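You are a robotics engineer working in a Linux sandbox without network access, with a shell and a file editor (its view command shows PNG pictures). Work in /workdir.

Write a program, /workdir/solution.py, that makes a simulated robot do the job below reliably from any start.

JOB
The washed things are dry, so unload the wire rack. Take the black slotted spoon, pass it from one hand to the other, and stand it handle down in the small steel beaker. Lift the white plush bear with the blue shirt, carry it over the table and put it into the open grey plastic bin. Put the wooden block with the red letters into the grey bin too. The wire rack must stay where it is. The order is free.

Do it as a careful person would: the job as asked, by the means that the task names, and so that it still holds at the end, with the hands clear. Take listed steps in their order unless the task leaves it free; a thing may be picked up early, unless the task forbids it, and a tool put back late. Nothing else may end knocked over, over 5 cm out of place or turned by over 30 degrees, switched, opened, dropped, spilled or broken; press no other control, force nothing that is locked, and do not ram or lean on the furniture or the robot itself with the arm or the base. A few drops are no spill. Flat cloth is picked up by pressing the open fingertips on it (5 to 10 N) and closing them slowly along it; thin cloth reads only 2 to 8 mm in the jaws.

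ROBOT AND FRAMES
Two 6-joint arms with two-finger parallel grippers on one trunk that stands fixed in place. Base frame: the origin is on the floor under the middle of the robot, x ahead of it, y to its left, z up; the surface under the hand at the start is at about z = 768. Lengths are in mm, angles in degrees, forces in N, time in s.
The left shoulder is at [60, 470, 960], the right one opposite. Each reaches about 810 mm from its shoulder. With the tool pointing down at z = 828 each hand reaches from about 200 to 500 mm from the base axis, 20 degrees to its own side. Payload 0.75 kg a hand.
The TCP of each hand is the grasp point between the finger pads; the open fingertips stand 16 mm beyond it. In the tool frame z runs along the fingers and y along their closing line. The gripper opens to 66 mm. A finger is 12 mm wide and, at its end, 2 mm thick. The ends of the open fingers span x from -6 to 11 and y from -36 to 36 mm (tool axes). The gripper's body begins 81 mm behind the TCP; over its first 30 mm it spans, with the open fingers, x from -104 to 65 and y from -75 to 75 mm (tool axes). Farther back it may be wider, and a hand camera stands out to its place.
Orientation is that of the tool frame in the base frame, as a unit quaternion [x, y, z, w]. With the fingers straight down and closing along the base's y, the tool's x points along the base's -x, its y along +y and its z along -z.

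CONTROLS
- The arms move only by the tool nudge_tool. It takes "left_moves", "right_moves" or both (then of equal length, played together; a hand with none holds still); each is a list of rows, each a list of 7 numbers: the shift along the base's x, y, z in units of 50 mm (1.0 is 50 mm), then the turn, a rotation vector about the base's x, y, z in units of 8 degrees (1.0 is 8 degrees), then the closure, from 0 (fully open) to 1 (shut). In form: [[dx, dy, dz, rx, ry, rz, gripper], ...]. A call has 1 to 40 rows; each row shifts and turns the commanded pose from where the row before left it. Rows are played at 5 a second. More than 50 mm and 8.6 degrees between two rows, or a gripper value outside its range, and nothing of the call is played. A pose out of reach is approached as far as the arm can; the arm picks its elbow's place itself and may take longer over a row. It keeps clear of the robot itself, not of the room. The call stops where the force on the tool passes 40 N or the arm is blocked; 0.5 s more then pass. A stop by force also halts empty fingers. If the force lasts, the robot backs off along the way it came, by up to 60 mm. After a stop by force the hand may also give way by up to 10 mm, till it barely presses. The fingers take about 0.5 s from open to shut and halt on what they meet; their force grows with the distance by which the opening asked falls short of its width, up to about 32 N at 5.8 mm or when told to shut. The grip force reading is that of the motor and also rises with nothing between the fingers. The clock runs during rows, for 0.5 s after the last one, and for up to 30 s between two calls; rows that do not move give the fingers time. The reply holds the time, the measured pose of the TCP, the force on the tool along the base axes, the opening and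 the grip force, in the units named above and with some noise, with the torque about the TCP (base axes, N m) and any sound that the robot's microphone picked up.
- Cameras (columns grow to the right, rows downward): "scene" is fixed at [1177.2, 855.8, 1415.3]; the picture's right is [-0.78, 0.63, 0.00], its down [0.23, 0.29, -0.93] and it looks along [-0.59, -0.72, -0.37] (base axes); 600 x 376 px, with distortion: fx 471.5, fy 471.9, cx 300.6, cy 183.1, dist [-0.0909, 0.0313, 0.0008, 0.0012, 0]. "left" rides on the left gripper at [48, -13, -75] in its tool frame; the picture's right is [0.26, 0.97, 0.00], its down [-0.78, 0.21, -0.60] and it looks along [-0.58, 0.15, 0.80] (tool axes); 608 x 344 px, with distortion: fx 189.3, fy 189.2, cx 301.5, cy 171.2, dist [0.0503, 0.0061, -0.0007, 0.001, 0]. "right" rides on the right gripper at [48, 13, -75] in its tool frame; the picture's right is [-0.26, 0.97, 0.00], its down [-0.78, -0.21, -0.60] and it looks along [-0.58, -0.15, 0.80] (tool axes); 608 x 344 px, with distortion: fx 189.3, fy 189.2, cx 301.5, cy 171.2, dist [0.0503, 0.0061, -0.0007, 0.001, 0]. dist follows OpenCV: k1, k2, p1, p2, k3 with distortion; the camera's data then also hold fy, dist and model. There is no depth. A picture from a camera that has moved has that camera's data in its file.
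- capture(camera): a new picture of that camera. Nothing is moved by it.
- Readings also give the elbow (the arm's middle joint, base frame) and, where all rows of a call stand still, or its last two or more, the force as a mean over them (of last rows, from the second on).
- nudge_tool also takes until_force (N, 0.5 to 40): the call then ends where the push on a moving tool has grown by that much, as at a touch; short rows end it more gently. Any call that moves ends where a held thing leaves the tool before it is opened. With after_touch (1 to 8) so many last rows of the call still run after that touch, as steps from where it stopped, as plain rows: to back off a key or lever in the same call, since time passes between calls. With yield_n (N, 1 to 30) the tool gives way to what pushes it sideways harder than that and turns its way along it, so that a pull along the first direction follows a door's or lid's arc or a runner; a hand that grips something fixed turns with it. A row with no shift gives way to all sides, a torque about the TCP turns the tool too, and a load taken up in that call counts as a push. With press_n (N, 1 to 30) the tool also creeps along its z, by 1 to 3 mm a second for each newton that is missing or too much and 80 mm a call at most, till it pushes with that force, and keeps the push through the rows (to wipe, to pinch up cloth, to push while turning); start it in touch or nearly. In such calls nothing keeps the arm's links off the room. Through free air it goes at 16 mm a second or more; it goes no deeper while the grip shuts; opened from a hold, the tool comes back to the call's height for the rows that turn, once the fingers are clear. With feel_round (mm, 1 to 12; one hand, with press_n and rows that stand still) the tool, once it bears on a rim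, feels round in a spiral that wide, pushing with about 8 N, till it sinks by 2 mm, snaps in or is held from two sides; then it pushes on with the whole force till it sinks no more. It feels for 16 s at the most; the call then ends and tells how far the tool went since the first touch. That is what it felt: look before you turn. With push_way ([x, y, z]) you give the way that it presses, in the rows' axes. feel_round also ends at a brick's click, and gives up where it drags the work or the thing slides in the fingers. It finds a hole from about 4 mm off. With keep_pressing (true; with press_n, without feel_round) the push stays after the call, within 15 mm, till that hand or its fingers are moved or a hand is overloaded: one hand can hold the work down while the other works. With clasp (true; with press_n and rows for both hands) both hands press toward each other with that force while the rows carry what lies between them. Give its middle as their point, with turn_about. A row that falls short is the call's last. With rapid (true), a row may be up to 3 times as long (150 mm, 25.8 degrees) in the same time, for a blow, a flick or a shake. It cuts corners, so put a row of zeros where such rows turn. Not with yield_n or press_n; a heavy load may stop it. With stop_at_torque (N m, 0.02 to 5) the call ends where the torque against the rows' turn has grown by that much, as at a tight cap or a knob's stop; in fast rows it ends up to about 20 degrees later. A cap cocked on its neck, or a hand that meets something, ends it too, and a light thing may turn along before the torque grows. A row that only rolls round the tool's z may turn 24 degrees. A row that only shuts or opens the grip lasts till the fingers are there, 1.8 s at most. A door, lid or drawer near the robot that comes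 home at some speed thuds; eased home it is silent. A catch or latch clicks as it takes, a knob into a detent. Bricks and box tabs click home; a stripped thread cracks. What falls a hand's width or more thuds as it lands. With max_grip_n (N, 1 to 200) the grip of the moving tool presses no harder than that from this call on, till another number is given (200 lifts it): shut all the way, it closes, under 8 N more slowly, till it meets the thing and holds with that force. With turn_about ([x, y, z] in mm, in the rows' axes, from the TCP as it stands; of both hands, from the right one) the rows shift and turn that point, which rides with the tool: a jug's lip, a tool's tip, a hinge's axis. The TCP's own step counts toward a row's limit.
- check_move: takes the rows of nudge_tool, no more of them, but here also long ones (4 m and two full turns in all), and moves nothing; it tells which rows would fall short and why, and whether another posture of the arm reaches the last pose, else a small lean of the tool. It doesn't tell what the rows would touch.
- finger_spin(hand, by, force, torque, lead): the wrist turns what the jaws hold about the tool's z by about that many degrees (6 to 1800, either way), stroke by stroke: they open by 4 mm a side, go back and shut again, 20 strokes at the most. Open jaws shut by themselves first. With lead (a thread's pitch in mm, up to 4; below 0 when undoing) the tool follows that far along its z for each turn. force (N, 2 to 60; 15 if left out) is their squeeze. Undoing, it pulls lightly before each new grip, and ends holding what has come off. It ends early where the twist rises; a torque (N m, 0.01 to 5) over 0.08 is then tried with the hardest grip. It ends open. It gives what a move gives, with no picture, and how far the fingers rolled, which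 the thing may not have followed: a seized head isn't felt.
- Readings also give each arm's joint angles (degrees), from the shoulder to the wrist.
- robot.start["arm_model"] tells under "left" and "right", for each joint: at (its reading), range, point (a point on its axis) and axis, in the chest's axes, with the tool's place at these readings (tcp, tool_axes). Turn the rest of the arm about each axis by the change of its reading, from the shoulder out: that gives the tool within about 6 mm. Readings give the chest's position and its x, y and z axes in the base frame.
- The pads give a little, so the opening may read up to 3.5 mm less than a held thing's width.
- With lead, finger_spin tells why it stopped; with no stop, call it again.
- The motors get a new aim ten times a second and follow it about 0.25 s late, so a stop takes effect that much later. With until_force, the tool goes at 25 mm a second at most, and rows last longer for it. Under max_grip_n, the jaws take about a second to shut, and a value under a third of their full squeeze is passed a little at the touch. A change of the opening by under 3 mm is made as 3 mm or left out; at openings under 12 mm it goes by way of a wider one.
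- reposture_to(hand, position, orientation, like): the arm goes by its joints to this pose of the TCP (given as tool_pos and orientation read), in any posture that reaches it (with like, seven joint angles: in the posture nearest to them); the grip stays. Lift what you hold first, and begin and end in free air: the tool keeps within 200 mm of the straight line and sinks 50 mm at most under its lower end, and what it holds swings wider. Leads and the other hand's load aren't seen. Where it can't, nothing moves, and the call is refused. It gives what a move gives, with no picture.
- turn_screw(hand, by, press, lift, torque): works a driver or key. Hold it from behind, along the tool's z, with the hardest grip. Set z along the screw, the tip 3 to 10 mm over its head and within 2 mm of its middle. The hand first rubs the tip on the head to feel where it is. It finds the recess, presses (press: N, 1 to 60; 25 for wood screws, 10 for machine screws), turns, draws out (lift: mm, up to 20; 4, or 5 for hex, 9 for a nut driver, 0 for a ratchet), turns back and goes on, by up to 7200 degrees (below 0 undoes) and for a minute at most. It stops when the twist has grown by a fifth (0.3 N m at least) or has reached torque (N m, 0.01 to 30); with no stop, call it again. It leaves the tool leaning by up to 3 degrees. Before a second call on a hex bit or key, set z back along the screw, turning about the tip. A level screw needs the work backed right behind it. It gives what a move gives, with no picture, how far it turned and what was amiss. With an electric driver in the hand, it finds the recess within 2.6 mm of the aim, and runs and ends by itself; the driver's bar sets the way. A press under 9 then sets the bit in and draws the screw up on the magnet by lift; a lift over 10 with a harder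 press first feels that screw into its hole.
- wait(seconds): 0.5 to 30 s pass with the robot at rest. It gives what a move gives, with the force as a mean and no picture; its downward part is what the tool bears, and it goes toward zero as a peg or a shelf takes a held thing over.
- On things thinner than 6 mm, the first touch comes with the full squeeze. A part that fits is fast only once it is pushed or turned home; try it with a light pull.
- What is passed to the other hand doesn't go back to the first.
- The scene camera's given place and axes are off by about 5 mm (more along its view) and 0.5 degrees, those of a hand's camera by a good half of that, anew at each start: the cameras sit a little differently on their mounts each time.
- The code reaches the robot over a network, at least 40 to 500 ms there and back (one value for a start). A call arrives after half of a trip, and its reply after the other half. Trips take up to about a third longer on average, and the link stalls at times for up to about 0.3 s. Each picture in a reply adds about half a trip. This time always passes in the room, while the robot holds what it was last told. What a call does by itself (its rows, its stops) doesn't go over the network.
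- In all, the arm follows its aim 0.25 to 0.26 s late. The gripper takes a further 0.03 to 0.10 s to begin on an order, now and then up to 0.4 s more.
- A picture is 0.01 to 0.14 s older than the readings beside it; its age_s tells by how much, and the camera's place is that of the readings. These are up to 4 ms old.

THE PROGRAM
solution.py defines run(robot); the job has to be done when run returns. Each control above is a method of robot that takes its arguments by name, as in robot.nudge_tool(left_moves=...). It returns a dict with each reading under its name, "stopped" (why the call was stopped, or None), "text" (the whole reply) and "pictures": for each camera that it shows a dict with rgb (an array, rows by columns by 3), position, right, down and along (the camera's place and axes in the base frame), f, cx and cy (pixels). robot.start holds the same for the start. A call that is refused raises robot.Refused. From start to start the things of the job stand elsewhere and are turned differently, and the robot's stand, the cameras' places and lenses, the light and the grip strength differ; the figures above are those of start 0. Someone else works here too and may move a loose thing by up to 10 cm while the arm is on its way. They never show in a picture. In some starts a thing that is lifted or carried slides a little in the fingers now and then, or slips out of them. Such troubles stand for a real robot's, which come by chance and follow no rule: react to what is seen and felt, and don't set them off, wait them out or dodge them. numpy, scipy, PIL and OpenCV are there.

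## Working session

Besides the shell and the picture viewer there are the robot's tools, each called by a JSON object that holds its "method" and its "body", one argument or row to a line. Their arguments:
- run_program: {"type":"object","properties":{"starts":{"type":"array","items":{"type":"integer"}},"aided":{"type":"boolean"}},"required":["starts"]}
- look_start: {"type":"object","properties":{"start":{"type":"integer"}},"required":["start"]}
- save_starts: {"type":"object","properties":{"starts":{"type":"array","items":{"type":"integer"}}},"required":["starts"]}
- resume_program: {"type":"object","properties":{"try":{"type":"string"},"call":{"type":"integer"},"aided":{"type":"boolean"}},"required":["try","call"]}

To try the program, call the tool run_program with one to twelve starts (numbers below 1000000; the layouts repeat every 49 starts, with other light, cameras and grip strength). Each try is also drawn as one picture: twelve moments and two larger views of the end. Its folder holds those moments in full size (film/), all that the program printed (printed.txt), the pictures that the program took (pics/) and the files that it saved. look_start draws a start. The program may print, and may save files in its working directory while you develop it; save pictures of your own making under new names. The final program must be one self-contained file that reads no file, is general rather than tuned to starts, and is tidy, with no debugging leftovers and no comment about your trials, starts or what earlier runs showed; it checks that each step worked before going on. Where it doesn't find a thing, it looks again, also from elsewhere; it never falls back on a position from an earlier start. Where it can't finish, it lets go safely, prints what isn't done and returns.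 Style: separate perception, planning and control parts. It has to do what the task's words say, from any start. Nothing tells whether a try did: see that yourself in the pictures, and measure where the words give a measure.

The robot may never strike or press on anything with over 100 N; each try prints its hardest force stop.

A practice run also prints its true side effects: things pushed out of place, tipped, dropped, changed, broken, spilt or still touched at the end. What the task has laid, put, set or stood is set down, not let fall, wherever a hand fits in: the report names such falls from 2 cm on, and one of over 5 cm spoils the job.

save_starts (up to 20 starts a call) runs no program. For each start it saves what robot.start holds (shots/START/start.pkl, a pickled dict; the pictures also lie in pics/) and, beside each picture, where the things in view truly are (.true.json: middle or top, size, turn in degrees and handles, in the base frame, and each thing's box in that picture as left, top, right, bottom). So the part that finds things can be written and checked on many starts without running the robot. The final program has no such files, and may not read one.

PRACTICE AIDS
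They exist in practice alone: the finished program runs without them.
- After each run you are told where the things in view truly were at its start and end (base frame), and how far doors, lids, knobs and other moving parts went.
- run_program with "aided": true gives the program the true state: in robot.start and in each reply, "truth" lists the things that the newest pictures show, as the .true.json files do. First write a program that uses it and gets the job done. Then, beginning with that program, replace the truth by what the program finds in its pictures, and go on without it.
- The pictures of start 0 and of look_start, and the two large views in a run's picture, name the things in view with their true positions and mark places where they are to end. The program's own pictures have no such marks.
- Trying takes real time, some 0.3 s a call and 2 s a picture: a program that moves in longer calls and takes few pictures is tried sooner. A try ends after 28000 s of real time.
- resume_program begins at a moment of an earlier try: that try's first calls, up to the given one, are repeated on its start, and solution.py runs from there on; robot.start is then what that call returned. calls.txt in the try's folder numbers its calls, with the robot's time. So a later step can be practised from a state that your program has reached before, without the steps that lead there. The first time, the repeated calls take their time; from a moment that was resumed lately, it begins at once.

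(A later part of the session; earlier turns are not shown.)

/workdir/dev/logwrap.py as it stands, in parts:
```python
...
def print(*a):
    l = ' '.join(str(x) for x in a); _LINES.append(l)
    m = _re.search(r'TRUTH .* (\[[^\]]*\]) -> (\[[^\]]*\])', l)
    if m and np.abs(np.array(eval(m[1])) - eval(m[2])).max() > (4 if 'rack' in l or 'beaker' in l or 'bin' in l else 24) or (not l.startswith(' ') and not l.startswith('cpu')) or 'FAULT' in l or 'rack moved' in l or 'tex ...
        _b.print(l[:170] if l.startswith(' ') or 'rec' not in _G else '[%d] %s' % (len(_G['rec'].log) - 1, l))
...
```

```bash
cd /workdir && grep -A75 "FAULT drop" runs/021_start37/debug.txt | cut -c1-190 | head -75; cat runs/021_start37/calls.txt | sed -n 105,145p | cut -c1-150
```

```text
    FAULT drop spoon right [434.  -39.2 933. ]
    [80] text: heard: thud
Trouble: the spoon has slipped out of the right hand
  [84 213s] spot spoon c 0.74 s 0.87 v 0.94 sure [462.1 -33.3 776.3] err [ 0.4  3.4 -0.3 -1.2]
  [84 213s] second 0.0
  [86 221s] spot spoon c 0.72 s 0.89 v 0.98 sure [462.6 -34.6 771.8] err [ 0.9  1.9 -4.6 -0.3]
  [86 221s] second 0.7165611
  [88 242s] spot spoon c 0.64 s 1.04 v 1.00 sure [462.1 -36.7 772.9] err [ 0.4 -0.1 -3.4 -0.2]
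  [88 242s] second 0.7056053
  [88 242s] take the spoon right cost 5.8 gap 2 [ 42  32  60   8  49 -38] z [  7  27 -96]
  [91 276s] confirm spoon c 0.68 s 0.97 v 0.99 sure [463.6 -32.7 773. ] err [ 1.8  4.  -3.5 -0.8]
  [93 279s] confirm spoon c 0.65 s 0.92 v 0.95 sure [464.4 -31.6 773. ] err [ 2.6  5.1 -3.5 -0.4]
  [94 283s] eased right [-0.3  0.   0.2 -1.1 -0.6  0.2] F [-14.2 -13.4   4.9]
  [95 285s] took right width 8.5 [-20.8   0.   21.9]
  [95 285s] rise right cost 3.4 gap 8 [ 42  66  88   7  56 -37] z [  8  27 -96]
  [97 292s] take the spoon over left cost 0.2 gap 40 [-34  63  96 -85  41  25] z [ 17 -86 -48]
  [101 300s] held spoon c 0.66 s 0.50 v 0.51 fits [396.1   4.7 948.2] err [1.2 4.9 0.6 4. ] change [ 4.7 -2.3 -0.6] tip [ 71.8   1.3 -14.4] tilt 68/65
  [101 300s] held spoon c 0.67 s 0.49 v 0.48 fits [397.6   1.7 946.7] err [ 2.6  2.2 -1.1  2.2] change [ 8.5  1.6 -0.5] tip [ 72.3   3.  -21.4] tilt 72/65
  [105 312s] eased left [ 0.3  0.1 -0.2  0.1  0.2 -0.8] F [-11.1  11.    1.3]
  [107 315s] took left width 8.5 [ 18.6 -16.   78.3]
    [109] text: heard: thud
  [112 320s] held spoon c 0.75 s 0.72 v 0.82 sure [395.4  18.2 923.5] err [-0.3  5.1  3.7  5.4] change [-21.9  -0.5  -6.6] tip [ 38.   34.3 174.9] tilt 48/51
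  [112 320s] reach the beaker left cost 0.3 gap 40 [-31  66  85 -18  69  47] z [ -5 -29 -96]
    FAULT drop spoon left [403.3  79.9 977.4]
Trouble: the spoon has slipped out of the left hand
  [120 340s] spot spoon c 0.70 s 1.07 v 1.00 sure [315.7  55.1 860.4] err [  7.7  54.2  77.8 -84.1]
  [120 340s] second 0.0
  [122 348s] spot spoon c 0.68 s 1.02 v 1.00 sure [313.8   3.6 786.2] err [ 1.7  3.3  2.  -1.3]
  [122 348s] second 0.57863903
  [124 364s] spot spoon c 0.73 s 1.00 v 1.00 sure [311.4   2.6 782.3] err [-0.9  2.1 -1.8  0.2]
  [124 364s] second 0.5784714
  [124 364s] take the spoon left cost 10.8 gap -3 [-71  42  88  67  32 -95] z [ 57 -30 -76]
  [126 394s] confirm spoon c 0.49 s 1.00 v 0.98 fits [312.1   1.3 787.4] err [-0.3  0.9  2.8 -0.9]
  [129 398s] confirm spoon c 0.44 s 0.96 v 0.95 fits [310.2   1.9 788. ] err [-2.   1.5  4.  -1.1]
  [130 403s] eased left [ 0.2  0.3  0.3 -0.4 -0.5 -0.3] F [-6.4 13.3  6.1]
    [131] TRUTH slotted spoon [320.0, -6.0, 785.0] -> [319.0, -9.0, 785.0] -68.0 85
  [131 404s] took left width 5.4 [-11.4   0.   17.3]
  [131 404s] rise left cost 7.4 gap 1 [-76  74 109  51  41 -80] z [ 57 -29 -77]
    [132] TRUTH wire rack [421.0, -117.0, 823.0] -> [356.0, -23.0, 882.0] -93.0 26
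  [132 410s] reach the beaker left cost 0.4 gap 18 [-18  50  84 -49  78 -55] z [-36 -64 -67]
    [135] TRUTH wire rack [355.0, -22.0, 882.0] -> [561.0, 135.0, 914.0] -29.0 91
    [135] TRUTH steel beaker [397.0, 199.0, 818.0] -> [366.0, 163.0, 818.0] 120.0 0
  [137 422s] hint beaker c 0.96 s 1.00 v 0.76 fits [357.  170.1 868. ] err [ 0.3 -2.8  0.   0. ]
  [139 427s] spot beaker c 0.89 s 1.00 v 0.96 sure [356.4 173.1 868. ] err [-0.3  0.2  0.   0. ]
  [139 427s] reach the beaker left cost 0.1 gap 18 [-24  52  88 -52  73 -57] z [-36 -64 -67]
    [142] TRUTH wire rack [561.0, 135.0, 914.0] -> [550.0, 128.0, 914.0] -20.0 89
    [143] TRUTH wire rack [550.0, 128.0, 914.0] -> [544.0, 123.0, 914.0] -20.0 89
    [143] TRUTH steel beaker [364.0, 162.0, 818.0] -> [359.0, 162.0, 818.0] 116.0 0
  [145 435s] hint beaker c 0.94 s 1.00 v 1.00 sure [348.6 170.2 868. ] err [-0.  -1.7  0.   0. ]
  [145 435s] held spoon c 0.86 s 0.62 v 0.60 fits [406.9 143.8 997.2] err [  5.4   3.3  -9.8 -92.3] change [ 0.  -0.4  1. ] tip [-93.5  -4.2  90.9] tilt 1/1
    [146] TRUTH wire rack [543.0, 124.0, 914.0] -> [479.0, 132.0, 914.0] -27.0 89
    [146] TRUTH steel beaker [358.0, 162.0, 818.0] -> [301.0, 193.0, 818.0] 114.0 0
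  [148 443s] eased left [-0.3 -0.7 -0.2 -2.2  0.3  4.2] F [ 1.8 -0.7  1.1]
  [150 443s] hint beaker c 0.83 s 1.00 v 0.96 sure [291.3 202.9 868. ] err [-0.5 -0.3  0.   0. ]
Trouble: the spoon and the beaker don't stay in line
  [150 443s] reach the beaker left cost 0.1 gap 22 [-24  64 107 -54  70 -52] z [-37 -65 -67]
    [153] TRUTH wire rack [479.0, 133.0, 914.0] -> [472.0, 138.0, 913.0] -27.0 90
    [153] TRUTH steel beaker [301.0, 193.0, 818.0] -> [291.0, 197.0, 818.0] 115.0 0
    [154] TRUTH wire rack [472.0, 138.0, 913.0] -> [464.0, 144.0, 918.0] -27.0 89
    [154] TRUTH steel beaker [291.0, 197.0, 818.0] -> [279.0, 204.0, 818.0] 114.0 1
  [156 451s] hint beaker c 0.75 s 1.00 v 1.00 sure [269.9 213.3 868. ] err [ 0.1 -1.   0.   0. ]
  [156 451s] reach the beaker left cost 0.1 gap 22 [-24  68 112 -55  68 -50] z [-37 -65 -67]
    [159] TRUTH wire rack [463.0, 144.0, 919.0] -> [449.0, 152.0, 915.0] -27.0 89
    [159] TRUTH steel beaker [278.0, 205.0, 819.0] -> [266.0, 211.0, 818.0] 115.0 0
    [160] TRUTH wire rack [449.0, 152.0, 915.0] -> [444.0, 155.0, 918.0] -27.0 89
    [160] TRUTH steel beaker [266.0, 211.0, 818.0] -> [259.0, 214.0, 819.0] 115.0 2
  [162 460s] hint beaker c 0.73 s 1.00 v 1.00 sure [249.2 224.  868. ] err [-0.7 -0.4  0.   0. ]
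  [162 460s] reach the beaker left cost 0.1 gap 22 [-24  71 117 -56  68 -48] z [-37 -65 -67]
    [165] TRUTH wire rack [443.0, 155.0, 918.0] -> [426.0, 163.0, 916.0] -27.0 89
    [165] TRUTH steel beaker [258.0, 215.0, 818.0] -> [243.0, 222.0, 818.0] 115.0 2
  [167 467s] hint beaker c 0.72 s 1.00 v 0.98 sure [234.  229.6 868. ] err [ 0.1 -2.9  0.   0. ]
  [167 467s] held spoon c 0.75 s 0.58 v 0.60 fits [ 300.5  198.1 1008.3] err [  6.8   1.   -6.8 -70. ] change [ 0.4 -1.8  0.1] tip [-95.8  -6.7  88.1] tilt 3/2
  [167 467s] held spoon c 0.74 s 0.58 v 0.60 fits [ 302.8  201.3 1006.4] err [  8.9   4.2  -8.7 -73.1] change [-1.3 -1.8  1.8] tip [-99.8  -7.5  86.6] tilt 3/2
    [168] TRUTH wire rack [426.0, 163.0, 916.0] -> [381.0, 192.0, 928.0] -24.0 89
    [168] TRUTH steel beaker [243.0, 222.0, 818.0] -> [206.0, 228.0, 812.0] 118.0 16
105 312.3 s nudge_tool
106 312.7 s capture
107 315.0 s nudge_tool
108 315.4 s capture
109 317.7 s nudge_tool
110 319.8 s nudge_tool
111 320.2 s capture
112 321.0 s capture
113 324.2 s nudge_tool
114 324.6 s capture
115 326.9 s nudge_tool
116 328.8 s nudge_tool
117 330.8 s nudge_tool
118 335.3 s nudge_tool
119 340.5 s nudge_tool
120 340.9 s capture
121 347.5 s nudge_tool
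122 347.9 s capture
123 364.3 s nudge_tool
124 364.8 s capture
125 393.7 s nudge_tool
126 394.1 s capture
127 396.8 s nudge_tool
128 398.4 s nudge_tool
129 398.8 s capture
130 402.6 s nudge_tool
131 404.4 s nudge_tool
132 409.5 s nudge_tool
133 414.2 s nudge_tool
134 414.6 s capture
135 422.1 s nudge_tool
136 422.5 s capture
137 423.2 s capture
138 426.8 s nudge_tool
139 427.3 s capture
140 430.8 s nudge_tool
141 431.2 s capture
142 433.4 s nudge_tool
143 434.9 s nudge_tool
144 435.4 s capture
145 436.1 s capture
```

View /workdir/runs/021_start37/film.png

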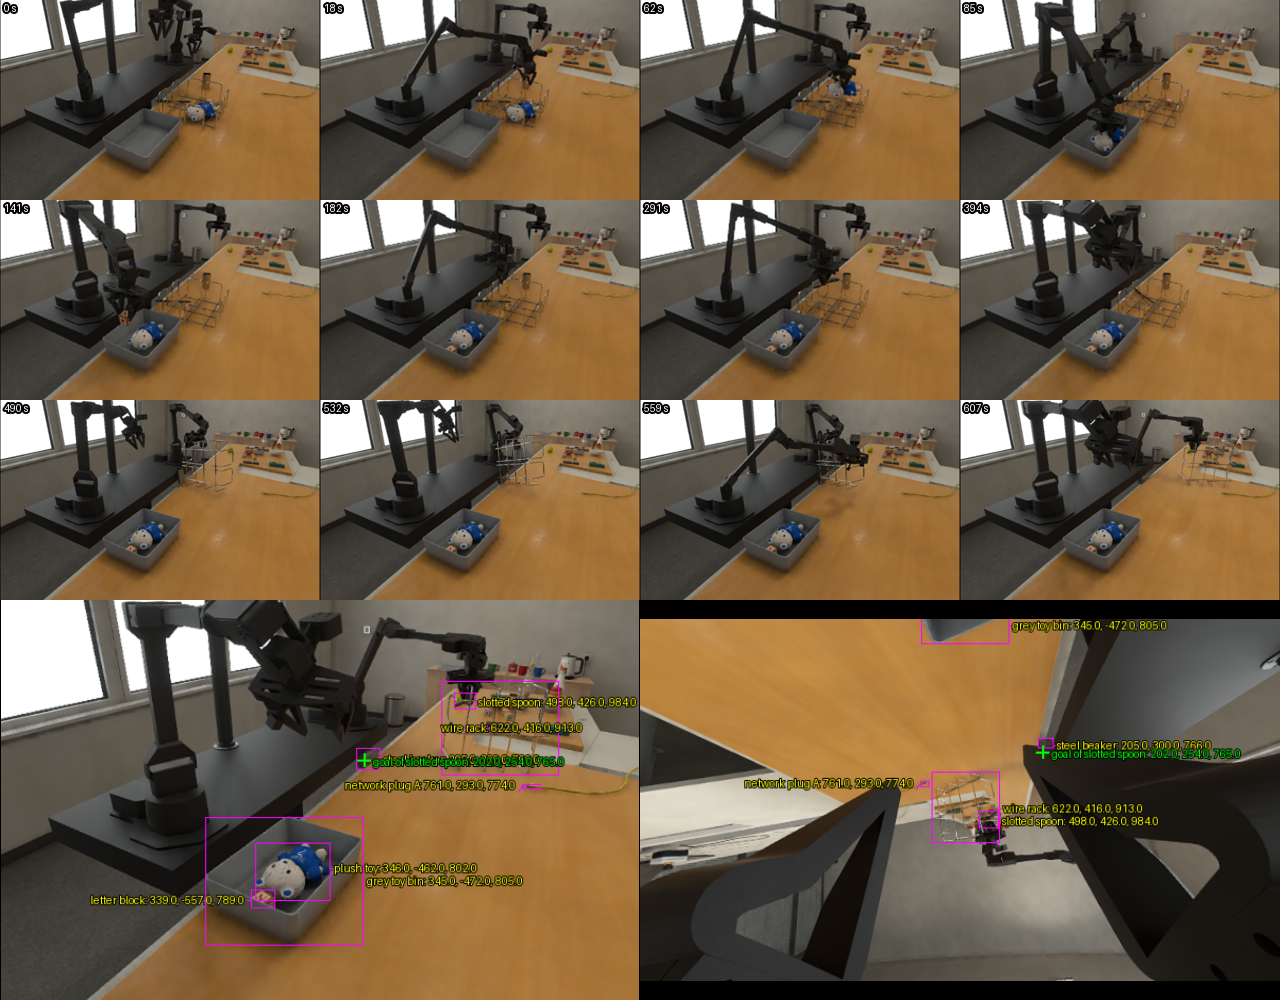

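```bash
cd /workdir && grep -A90 "FAULT drop spoon left" runs/021_start41/debug.txt | grep -v second | cut -c1-170 | head -70; echo; grep -A70 "FAULT drop" runs/021_start42/debug.txt | grep -v second | cut -c1-170 | head -50;  python dev/show.py 021_start37 122 124 126 129
```

```text
    FAULT drop spoon left [ 394.1  108.2 1072. ]
    [125] text: heard: thud
Trouble: the spoon has slipped out of the left hand
  [130 293s] spot spoon c 0.92 s 0.80 v 0.74 fits [380.9 127.9 778.1] err [-0.9  2.2  3.2  0.9]
  [132 301s] spot spoon c 0.86 s 0.88 v 0.88 sure [383.8 127.6 773.3] err [ 2.2  2.3  1.7 -0. ]
  [134 320s] spot spoon c 0.91 s 0.89 v 0.88 sure [383.3 127.1 772.5] err [ 1.6  2.1  0.9 -0.1]
  [134 320s] spot beaker c 0.83 s 1.00 v 1.00 sure [380.6 160.2 868. ] err [-1.2  2.2  0.   0. ]
  [136 343s] spot spoon c 0.90 s 0.96 v 0.94 sure [383.7 127.2 778.8] err [1.7 1.7 3.6 0.2]
  [138 351s] spot spoon c 0.90 s 0.92 v 0.90 sure [382.8 127.5 769.9] err [ 1.1  1.9 -1.5  0.3]
  [140 366s] spot spoon c 0.87 s 0.91 v 0.90 sure [382.5 127.7 768. ] err [ 0.7  2.1 -3.3  0.2]
  [140 366s] spot bin c 0.45 s 1.00 v 1.00 sure [ 408.3 -515.1  843. ] err [-2.5 -4.2  0.   0.2]
  [140 366s] spot beaker c 0.69 s 1.00 v 1.00 sure [380.8 160.1 868. ] err [-1.   2.1  0.   0. ]
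  [140 366s] spot bear c 0.38 s 1.00 v 1.00 NO [ 402.7 -507.7  801.8] err [ -2.1 -15.7   0.8  -0.7]
  [140 366s] spot block c 0.09 s 1.04 v 1.00 NO [ 350.7 -632.3  784.9] err [  6.8 -49.3  -4.1 -37.4]
  [140 366s] take the spoon left cost 11.3 gap 5 [ -75   41   94   68   53 -127] z [ 74  11 -67]
  [142 397s] confirm spoon c 0.67 s 1.07 v 1.00 sure [377.  127.8 767.1] err [-4.8  2.3 -4.1  1.1]
  [146 401s] confirm spoon c 0.64 s 1.07 v 1.00 sure [377.2 127.9 767.5] err [-4.6  2.4 -3.7  0.9]
  [150 405s] eased left [ -0.7  -0.1  -0.4 -40.8  -4.1  42.2] F [-0.5 -0.7  3.9]
Trouble: something keeps the left hand from the spoon
  [155 416s] spot spoon c 0.90 s 0.97 v 0.94 sure [382.8 126.8 772.7] err [1.1 1.4 1.3 0. ]
  [157 424s] spot spoon c 0.86 s 0.96 v 0.94 sure [381.4 126.6 774.3] err [-0.5  1.2 -0.6  0.3]
  [159 438s] spot spoon c 0.90 s 0.89 v 0.91 sure [381.  126.9 767.4] err [-0.8  1.6 -3.8  0.2]
  [159 438s] spot beaker c 0.49 s 1.00 v 1.00 fits [383.4 162.2 868. ] err [1.6 4.2 0.  0. ]
  [161 458s] spot spoon c 0.77 s 0.89 v 0.88 sure [335.3 136.  860.6] err [-46.9  11.4  89.8  14.9]
  [163 464s] spot spoon c 0.93 s 0.79 v 0.72 fits [381.3 128.2 776.1] err [-0.6  2.8  1.2  0.3]
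  [165 474s] spot spoon c 0.88 s 0.93 v 0.90 sure [382.  127.9 768.4] err [ 0.3  2.3 -2.8  0.5]
  [165 474s] spot beaker c 0.86 s 1.00 v 1.00 sure [381.4 159.8 868. ] err [-0.4  1.7  0.   0. ]
  [165 474s] take the spoon left cost 11.6 gap 4 [ -75   41   94   68   53 -127] z [ 73  11 -67]
  [167 488s] confirm spoon c 0.65 s 1.07 v 1.00 sure [376.6 127.  767.6] err [-5.2  1.4 -3.7  1. ]
  [171 492s] confirm spoon c 0.61 s 1.07 v 1.00 sure [374.4 127.8 768.2] err [-7.4  2.2 -3.1  1.1]
  [174 495s] eased left [  0.2   0.1  -0.1 -46.6  -5.9  43.2] F [-0.8 -1.1  5.3]
Trouble: something keeps the left hand from the spoon
  [179 506s] spot spoon c 0.92 s 0.95 v 0.93 sure [383.9 126.9 775.3] err [2.3 1.6 3.6 0.1]
  [181 511s] spot spoon c 0.91 s 0.94 v 0.94 sure [382.6 126.6 773. ] err [0.9 1.4 1.6 0.1]
  [183 521s] spot spoon c 0.88 s 0.93 v 0.90 sure [380.7 126.9 768. ] err [-1.1  1.6 -3.2  0.4]
  [183 521s] spot beaker c 0.48 s 1.00 v 1.00 fits [398.4 149.5 868. ] err [16.6 -8.5  0.   0. ]
  [185 532s] spot spoon c 0.74 s 0.91 v 0.85 sure [338.  137.2 860.3] err [-44.1  12.5  89.4  15. ]
  [187 538s] spot spoon c 0.84 s 0.76 v 0.68 fits [379.7 127.8 771.6] err [-2.1  2.4  0.3  0.5]
  [189 548s] spot spoon c 0.86 s 0.98 v 0.91 sure [380.1 127.7 770.6] err [-1.7  2.1 -0.6  0.6]
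  [189 548s] spot beaker c 0.94 s 1.00 v 1.00 sure [380.8 159.7 868. ] err [-1.1  1.7  0.   0. ]
  [189 548s] take the spoon left cost 4.3 gap 4 [ -73   43   93   59   48 -117] z [ 64  10 -77]
  [192 564s] confirm spoon c 0.68 s 1.07 v 1.00 sure [374.  126.9 770.3] err [-7.7  1.3 -1.   0.9]
  [196 569s] confirm spoon c 0.67 s 1.07 v 1.00 sure [371.6 126.6 771.8] err [-10.2   1.1   0.4   1.4]
  [198 573s] eased left [ 0.   0.2 -0.   0.5 -0.3 -0.2] F [-5.6 12.1  6.9]
  [199 574s] took left width 9.8 [-34.6   0.   49.7]
  [199 574s] rise left cost 5.2 gap 2 [-72  60  88  47  63 -96] z [ 63  10 -77]
    [200] TRUTH steel beaker [376.0, 136.0, 818.0] -> [376.0, 139.0, 818.0] 32.0 0
  [201 580s] set the spoon down left cost 0.6 gap 40 [ -43   59  110   41   51 -124] z [ 25  43 -87]
  [205 593s] eased left [ 0.   0.3  0.1  0.4  0.2 -4.5] F [-8.2 10.1  3.1]
    [206] TRUTH slotted spoon [404.0, 386.0, 787.0] -> [403.0, 384.0, 773.0] 149.0 91
  [210 602s] spot spoon c 0.89 s 1.02 v 1.00 sure [406.9 407.7 774.2] err [0.7 5.3 2.7 0.3]
  [212 606s] spot spoon c 0.89 s 1.02 v 1.00 sure [406.9 407.8 773. ] err [0.7 5.3 1.5 0.3]
  [214 615s] spot spoon c 0.88 s 1.02 v 1.00 sure [407.  408.  773.7] err [0.6 5.7 2.1 0. ]
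  [214 615s] take the spoon left cost 1.2 gap 40 [  6  38  89 -35  77 155] z [-38 -64 -67]
  [216 629s] confirm spoon c 0.83 s 0.93 v 0.97 sure [406.2 411.7 771.1] err [-0.3  9.3 -0.2 -0.1]
  [219 633s] confirm spoon c 0.85 s 0.91 v 0.91 sure [406.6 411.3 770.1] err [ 0.1  8.9 -1.1 -0.1]
  [225 642s] eased left [-0.2  0.4 -0.3 -1.7 -0.6 -0.9] F [-8.1 -1.3  7. ]
  [226 644s] took left width 6.7 [ 1.   0.  23.5]
  [228 649s] reach the beaker left cost 0.4 gap 13 [-66  61 103  65  45  76] z [ 70   0 -71]
  [234 660s] hint beaker c 0.95 s 1.00 v 0.97 sure [381.1 159.9 868. ] err [-0.7 -1.1  0.   0. ]
  [234 660s] held spoon c 0.72 s 0.58 v 0.85 sure [ 380.5  102.4 1002.1] err [ -0.5  -1.5   2.1 120.4] change [-0.8  0.7 -2.1] tip [-70.3   5.7  97.5] tilt 1/2
  [234 660s] held spoon c 0.75 s 0.58 v 0.84 sure [380.5 104.  999.1] err [  -0.5   -0.2   -1.  -171.2] change [ 4.6  1.9 -5.6] tip [-70.9   1.5 101.2] tilt 2/2
  [237 665s] eased left [-0.1 -0.1  0.2 -0.1  2.9  4.3] F [-3.8  4.8 -1.3]
  [239 665s] hint beaker c 0.99 s 1.00 v 0.97 sure [380.9 160.6 868. ] err [-0.9 -0.4  0.   0. ]
  [239 665s] held spoon c 0.81 s 0.55 v 0.82 sure [381.3 162.3 996.3] err [-0.5 -1.6  4.3 78.1] change [-2.  -0.3  0.8] tip [-68.9   7.9  96.1] tilt 1/2
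  [241 670s] eased left [-0.1 -0.2 -0.3 -0.7 -1.7 -0.6] F [0.  2.  3.7]
  [242 672s] eased left [ 0.2  0.   0.1 -0.7 -1.2  1.7] F [ 0.1 -3.3  5.1]
  [243 675s] eased left [ 0.2 -0.1 -0.1  0.1  0.2  2.6] F [-0.7 -2.   8. ]
  [244 675s] hint beaker c 0.97 s 0.63 v 0.92 sure [382.  160.7 868. ] err [ 0.2 -0.3  0.   0. ]
    [245] TRUTH slotted spoon [373.0, 140.0, 876.0] -> [372.0, 118.0, 868.0] 153.0 22

    FAULT drop spoon left [408.1  79.9 987.2]
Trouble: the spoon has slipped out of the left hand
  [103 213s] spot spoon c 0.69 s 1.03 v 1.00 sure [384.5  43.2 806.1] err [ -25.4  -21.2   25.8 -163.9]
  [105 222s] spot spoon c 0.65 s 1.04 v 1.00 sure [406.6  64.6 782. ] err [  -3.3    0.    -0.4 -172.8]
  [108 245s] spot spoon c 0.64 s 1.04 v 1.00 sure [407.1  63.  777.8] err [  -2.6   -1.7   -4.8 -173.6]
  [108 245s] spot beaker c 0.99 s 1.00 v 1.00 sure [420.4 228.5 868. ] err [0.2 0.3 0.  0. ]
  [110 270s] spot spoon c 0.67 s 1.04 v 0.99 sure [391.8  38.  836.7] err [ -17.9  -26.8   57.3 -174. ]
  [112 280s] spot spoon c 0.69 s 1.04 v 1.00 sure [407.8  64.2 776.6] err [  -2.    -0.9   -2.  -173.4]
  [114 297s] spot spoon c 0.66 s 1.04 v 1.00 sure [407.9  65.4 777.3] err [  -1.8    0.3   -1.4 -173.3]
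  [114 297s] spot bin c 0.49 s 0.63 v 0.91 sure [ 422.  -430.6  843. ] err [-3.6 -5.8  0.   0.6]
  [114 297s] spot bear c 0.43 s 1.00 v 1.00 fits [ 438.2 -446.5  798.6] err [ -0.4 -28.7  -2.4   2.1]
  [114 297s] spot block c 0.12 s 0.94 v 1.00 NO [ 357.5 -546.8  784.8] err [ -3.1 -60.   -4.2  31.1]
  [114 297s] take the spoon left cost 9.5 gap -0 [-55  28  50   2  67  65] z [   0    0 -100]
  [116 326s] confirm spoon c 0.91 s 0.69 v 0.70 fits [406.8  64.3 777.7] err [  -3.    -0.8   -1.  -173.1]
  [119 329s] confirm spoon c 0.95 s 0.67 v 0.66 fits [406.8  62.9 776.9] err [  -3.    -2.3   -1.7 -173.3]
    [121] stopped: stopped in row 2 (left hand): the force on the tool changed by as much as was asked; the commanded pose now lies on the row's line, as far along as th
  [122 336s] eased left [ 0.3  0.1  0.1 -0.9  2.1 -2. ] F [-8.8 11.1 -1.1]
  [123 337s] took left width 7.6 [44.9  0.   6.5]
  [123 337s] rise left cost 6.3 gap 2 [-54  44  52   2  82  66] z [   0    0 -100]
  [125 343s] set the spoon down left cost 0.1 gap 18 [-23  35  63   3  61  95] z [   0    0 -100]
  [128 356s] eased left [-0.1  0.2  0.1 -2.2  0.7 -3.9] F [-18.7   7.8   4.7]
    [129] TRUTH slotted spoon [564.0, 328.0, 782.0] -> [577.0, 320.0, 773.0] -34.0 89
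  [133 365s] spot spoon c 0.78 s 1.04 v 1.00 sure [575.5 318.3 775.2] err [  2.8   4.3   0.1 177.7]
  [135 375s] spot spoon c 0.75 s 1.02 v 1.00 sure [574.4 317.4 773.4] err [  1.6   3.6   2.3 179.4]
  [137 392s] spot spoon c 0.75 s 1.02 v 1.00 sure [574.2 317.2 772.3] err [  1.4   3.3   1.2 179.3]
  [137 392s] take the spoon left cost 2.7 gap 17 [ -32   28   66   60   62 -121] z [ 44  60 -67]
  [140 414s] confirm spoon c 0.84 s 0.91 v 0.94 sure [575.1 319.2 772.1] err [  2.4   5.5   0.8 179.7]
  [143 418s] confirm spoon c 0.83 s 0.78 v 0.77 fits [575.6 320.3 772.4] err [  2.8   6.5   1.2 180. ]
  [145 423s] eased left [-0.2 -0.  -0.3  1.7  0.  -0.1] F [-15.5   9.9   5.7]
    [146] TRUTH slotted spoon [575.0, 321.0, 773.0] -> [587.0, 335.0, 773.0] -37.0 89
  [146 425s] took left width 6.9 [21.7  0.  -1.9]
Trouble: the left hand has no room or reach to reach the beaker
Trouble: the left hand has no room or reach to reach the beaker
Trouble: the left hand has no room or reach to reach the beaker
Trouble: the left hand has no room or reach to reach the beaker
  [148 430s] set the spoon down left cost 0.8 gap 35 [ -26   35   65   37   62 -107] z [ 25  43 -87]
  [151 442s] eased left [ 0.3 -0.2 -0.3 -1.3  1.2 -3.1] F [-10.1   4.    4.3]
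    [152] TRUTH slotted spoon [567.0, 337.0, 793.0] -> [566.0, 335.0, 773.0] -31.0 89
Not done: spoon into the beaker
cpu 143 s
```

View /workdir/view/a.png

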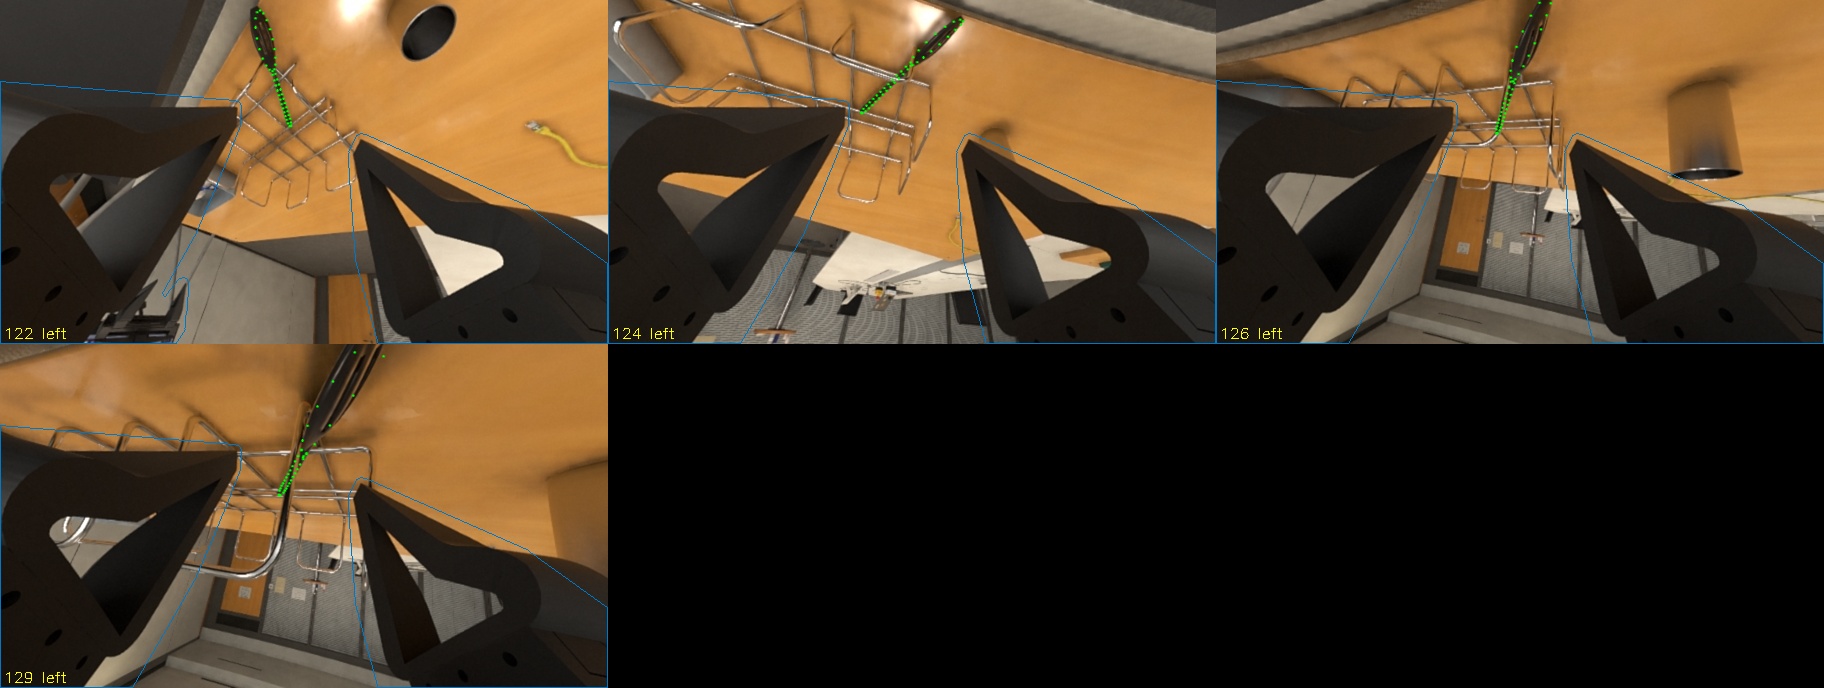

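```bash
cd /workdir && cat runs/01[4-7]*/debug.txt runs/020*/debug.txt runs/01[4-7]*/printed.txt 2>/dev/null | grep -E " cost " | sed -E 's/^ *\[[^]]*\] //; s/ \[.*//' | python -c "
import sys,re,collections,numpy as np
D=collections.defaultdict(list)
for l in sys.stdin:
    m=re.match(r'(.*) cost (\S+) gap (\S+)',l); D[m[1]].append((float(m[2]),float(m[3])))
for k,v in D.items(): v=np.array(v); print(k,len(v),'cost',np.percentile(v[:,0],[50,90,100]),'gap',np.percentile(v[:,1],[0,10,50]))
"
```

```text
take the bear right 41 cost [0.6 0.8 0.9] gap [11. 12. 13.]
set the bear down right 41 cost [0.4 0.4 0.5] gap [16. 17. 19.]
take the block right 43 cost [0.9 1.7 2.8] gap [ 7. 10. 12.]
set the block down right 40 cost [1.2  2.37 4.2 ] gap [ 4.   8.7 13. ]
look right 2 cost [3. 3. 3.] gap [40. 40. 40.]
take the spoon right 41 cost [0.2 0.7 0.9] gap [10. 15. 19.]
rise right 2 cost [3.05 3.09 3.1 ] gap [7.  7.1 7.5]
take the spoon over left 40 cost [0.1 0.1 0.2] gap [40. 40. 40.]
reach the beaker left 42 cost [0.3  0.58 0.9 ] gap [40. 40. 40.]
```

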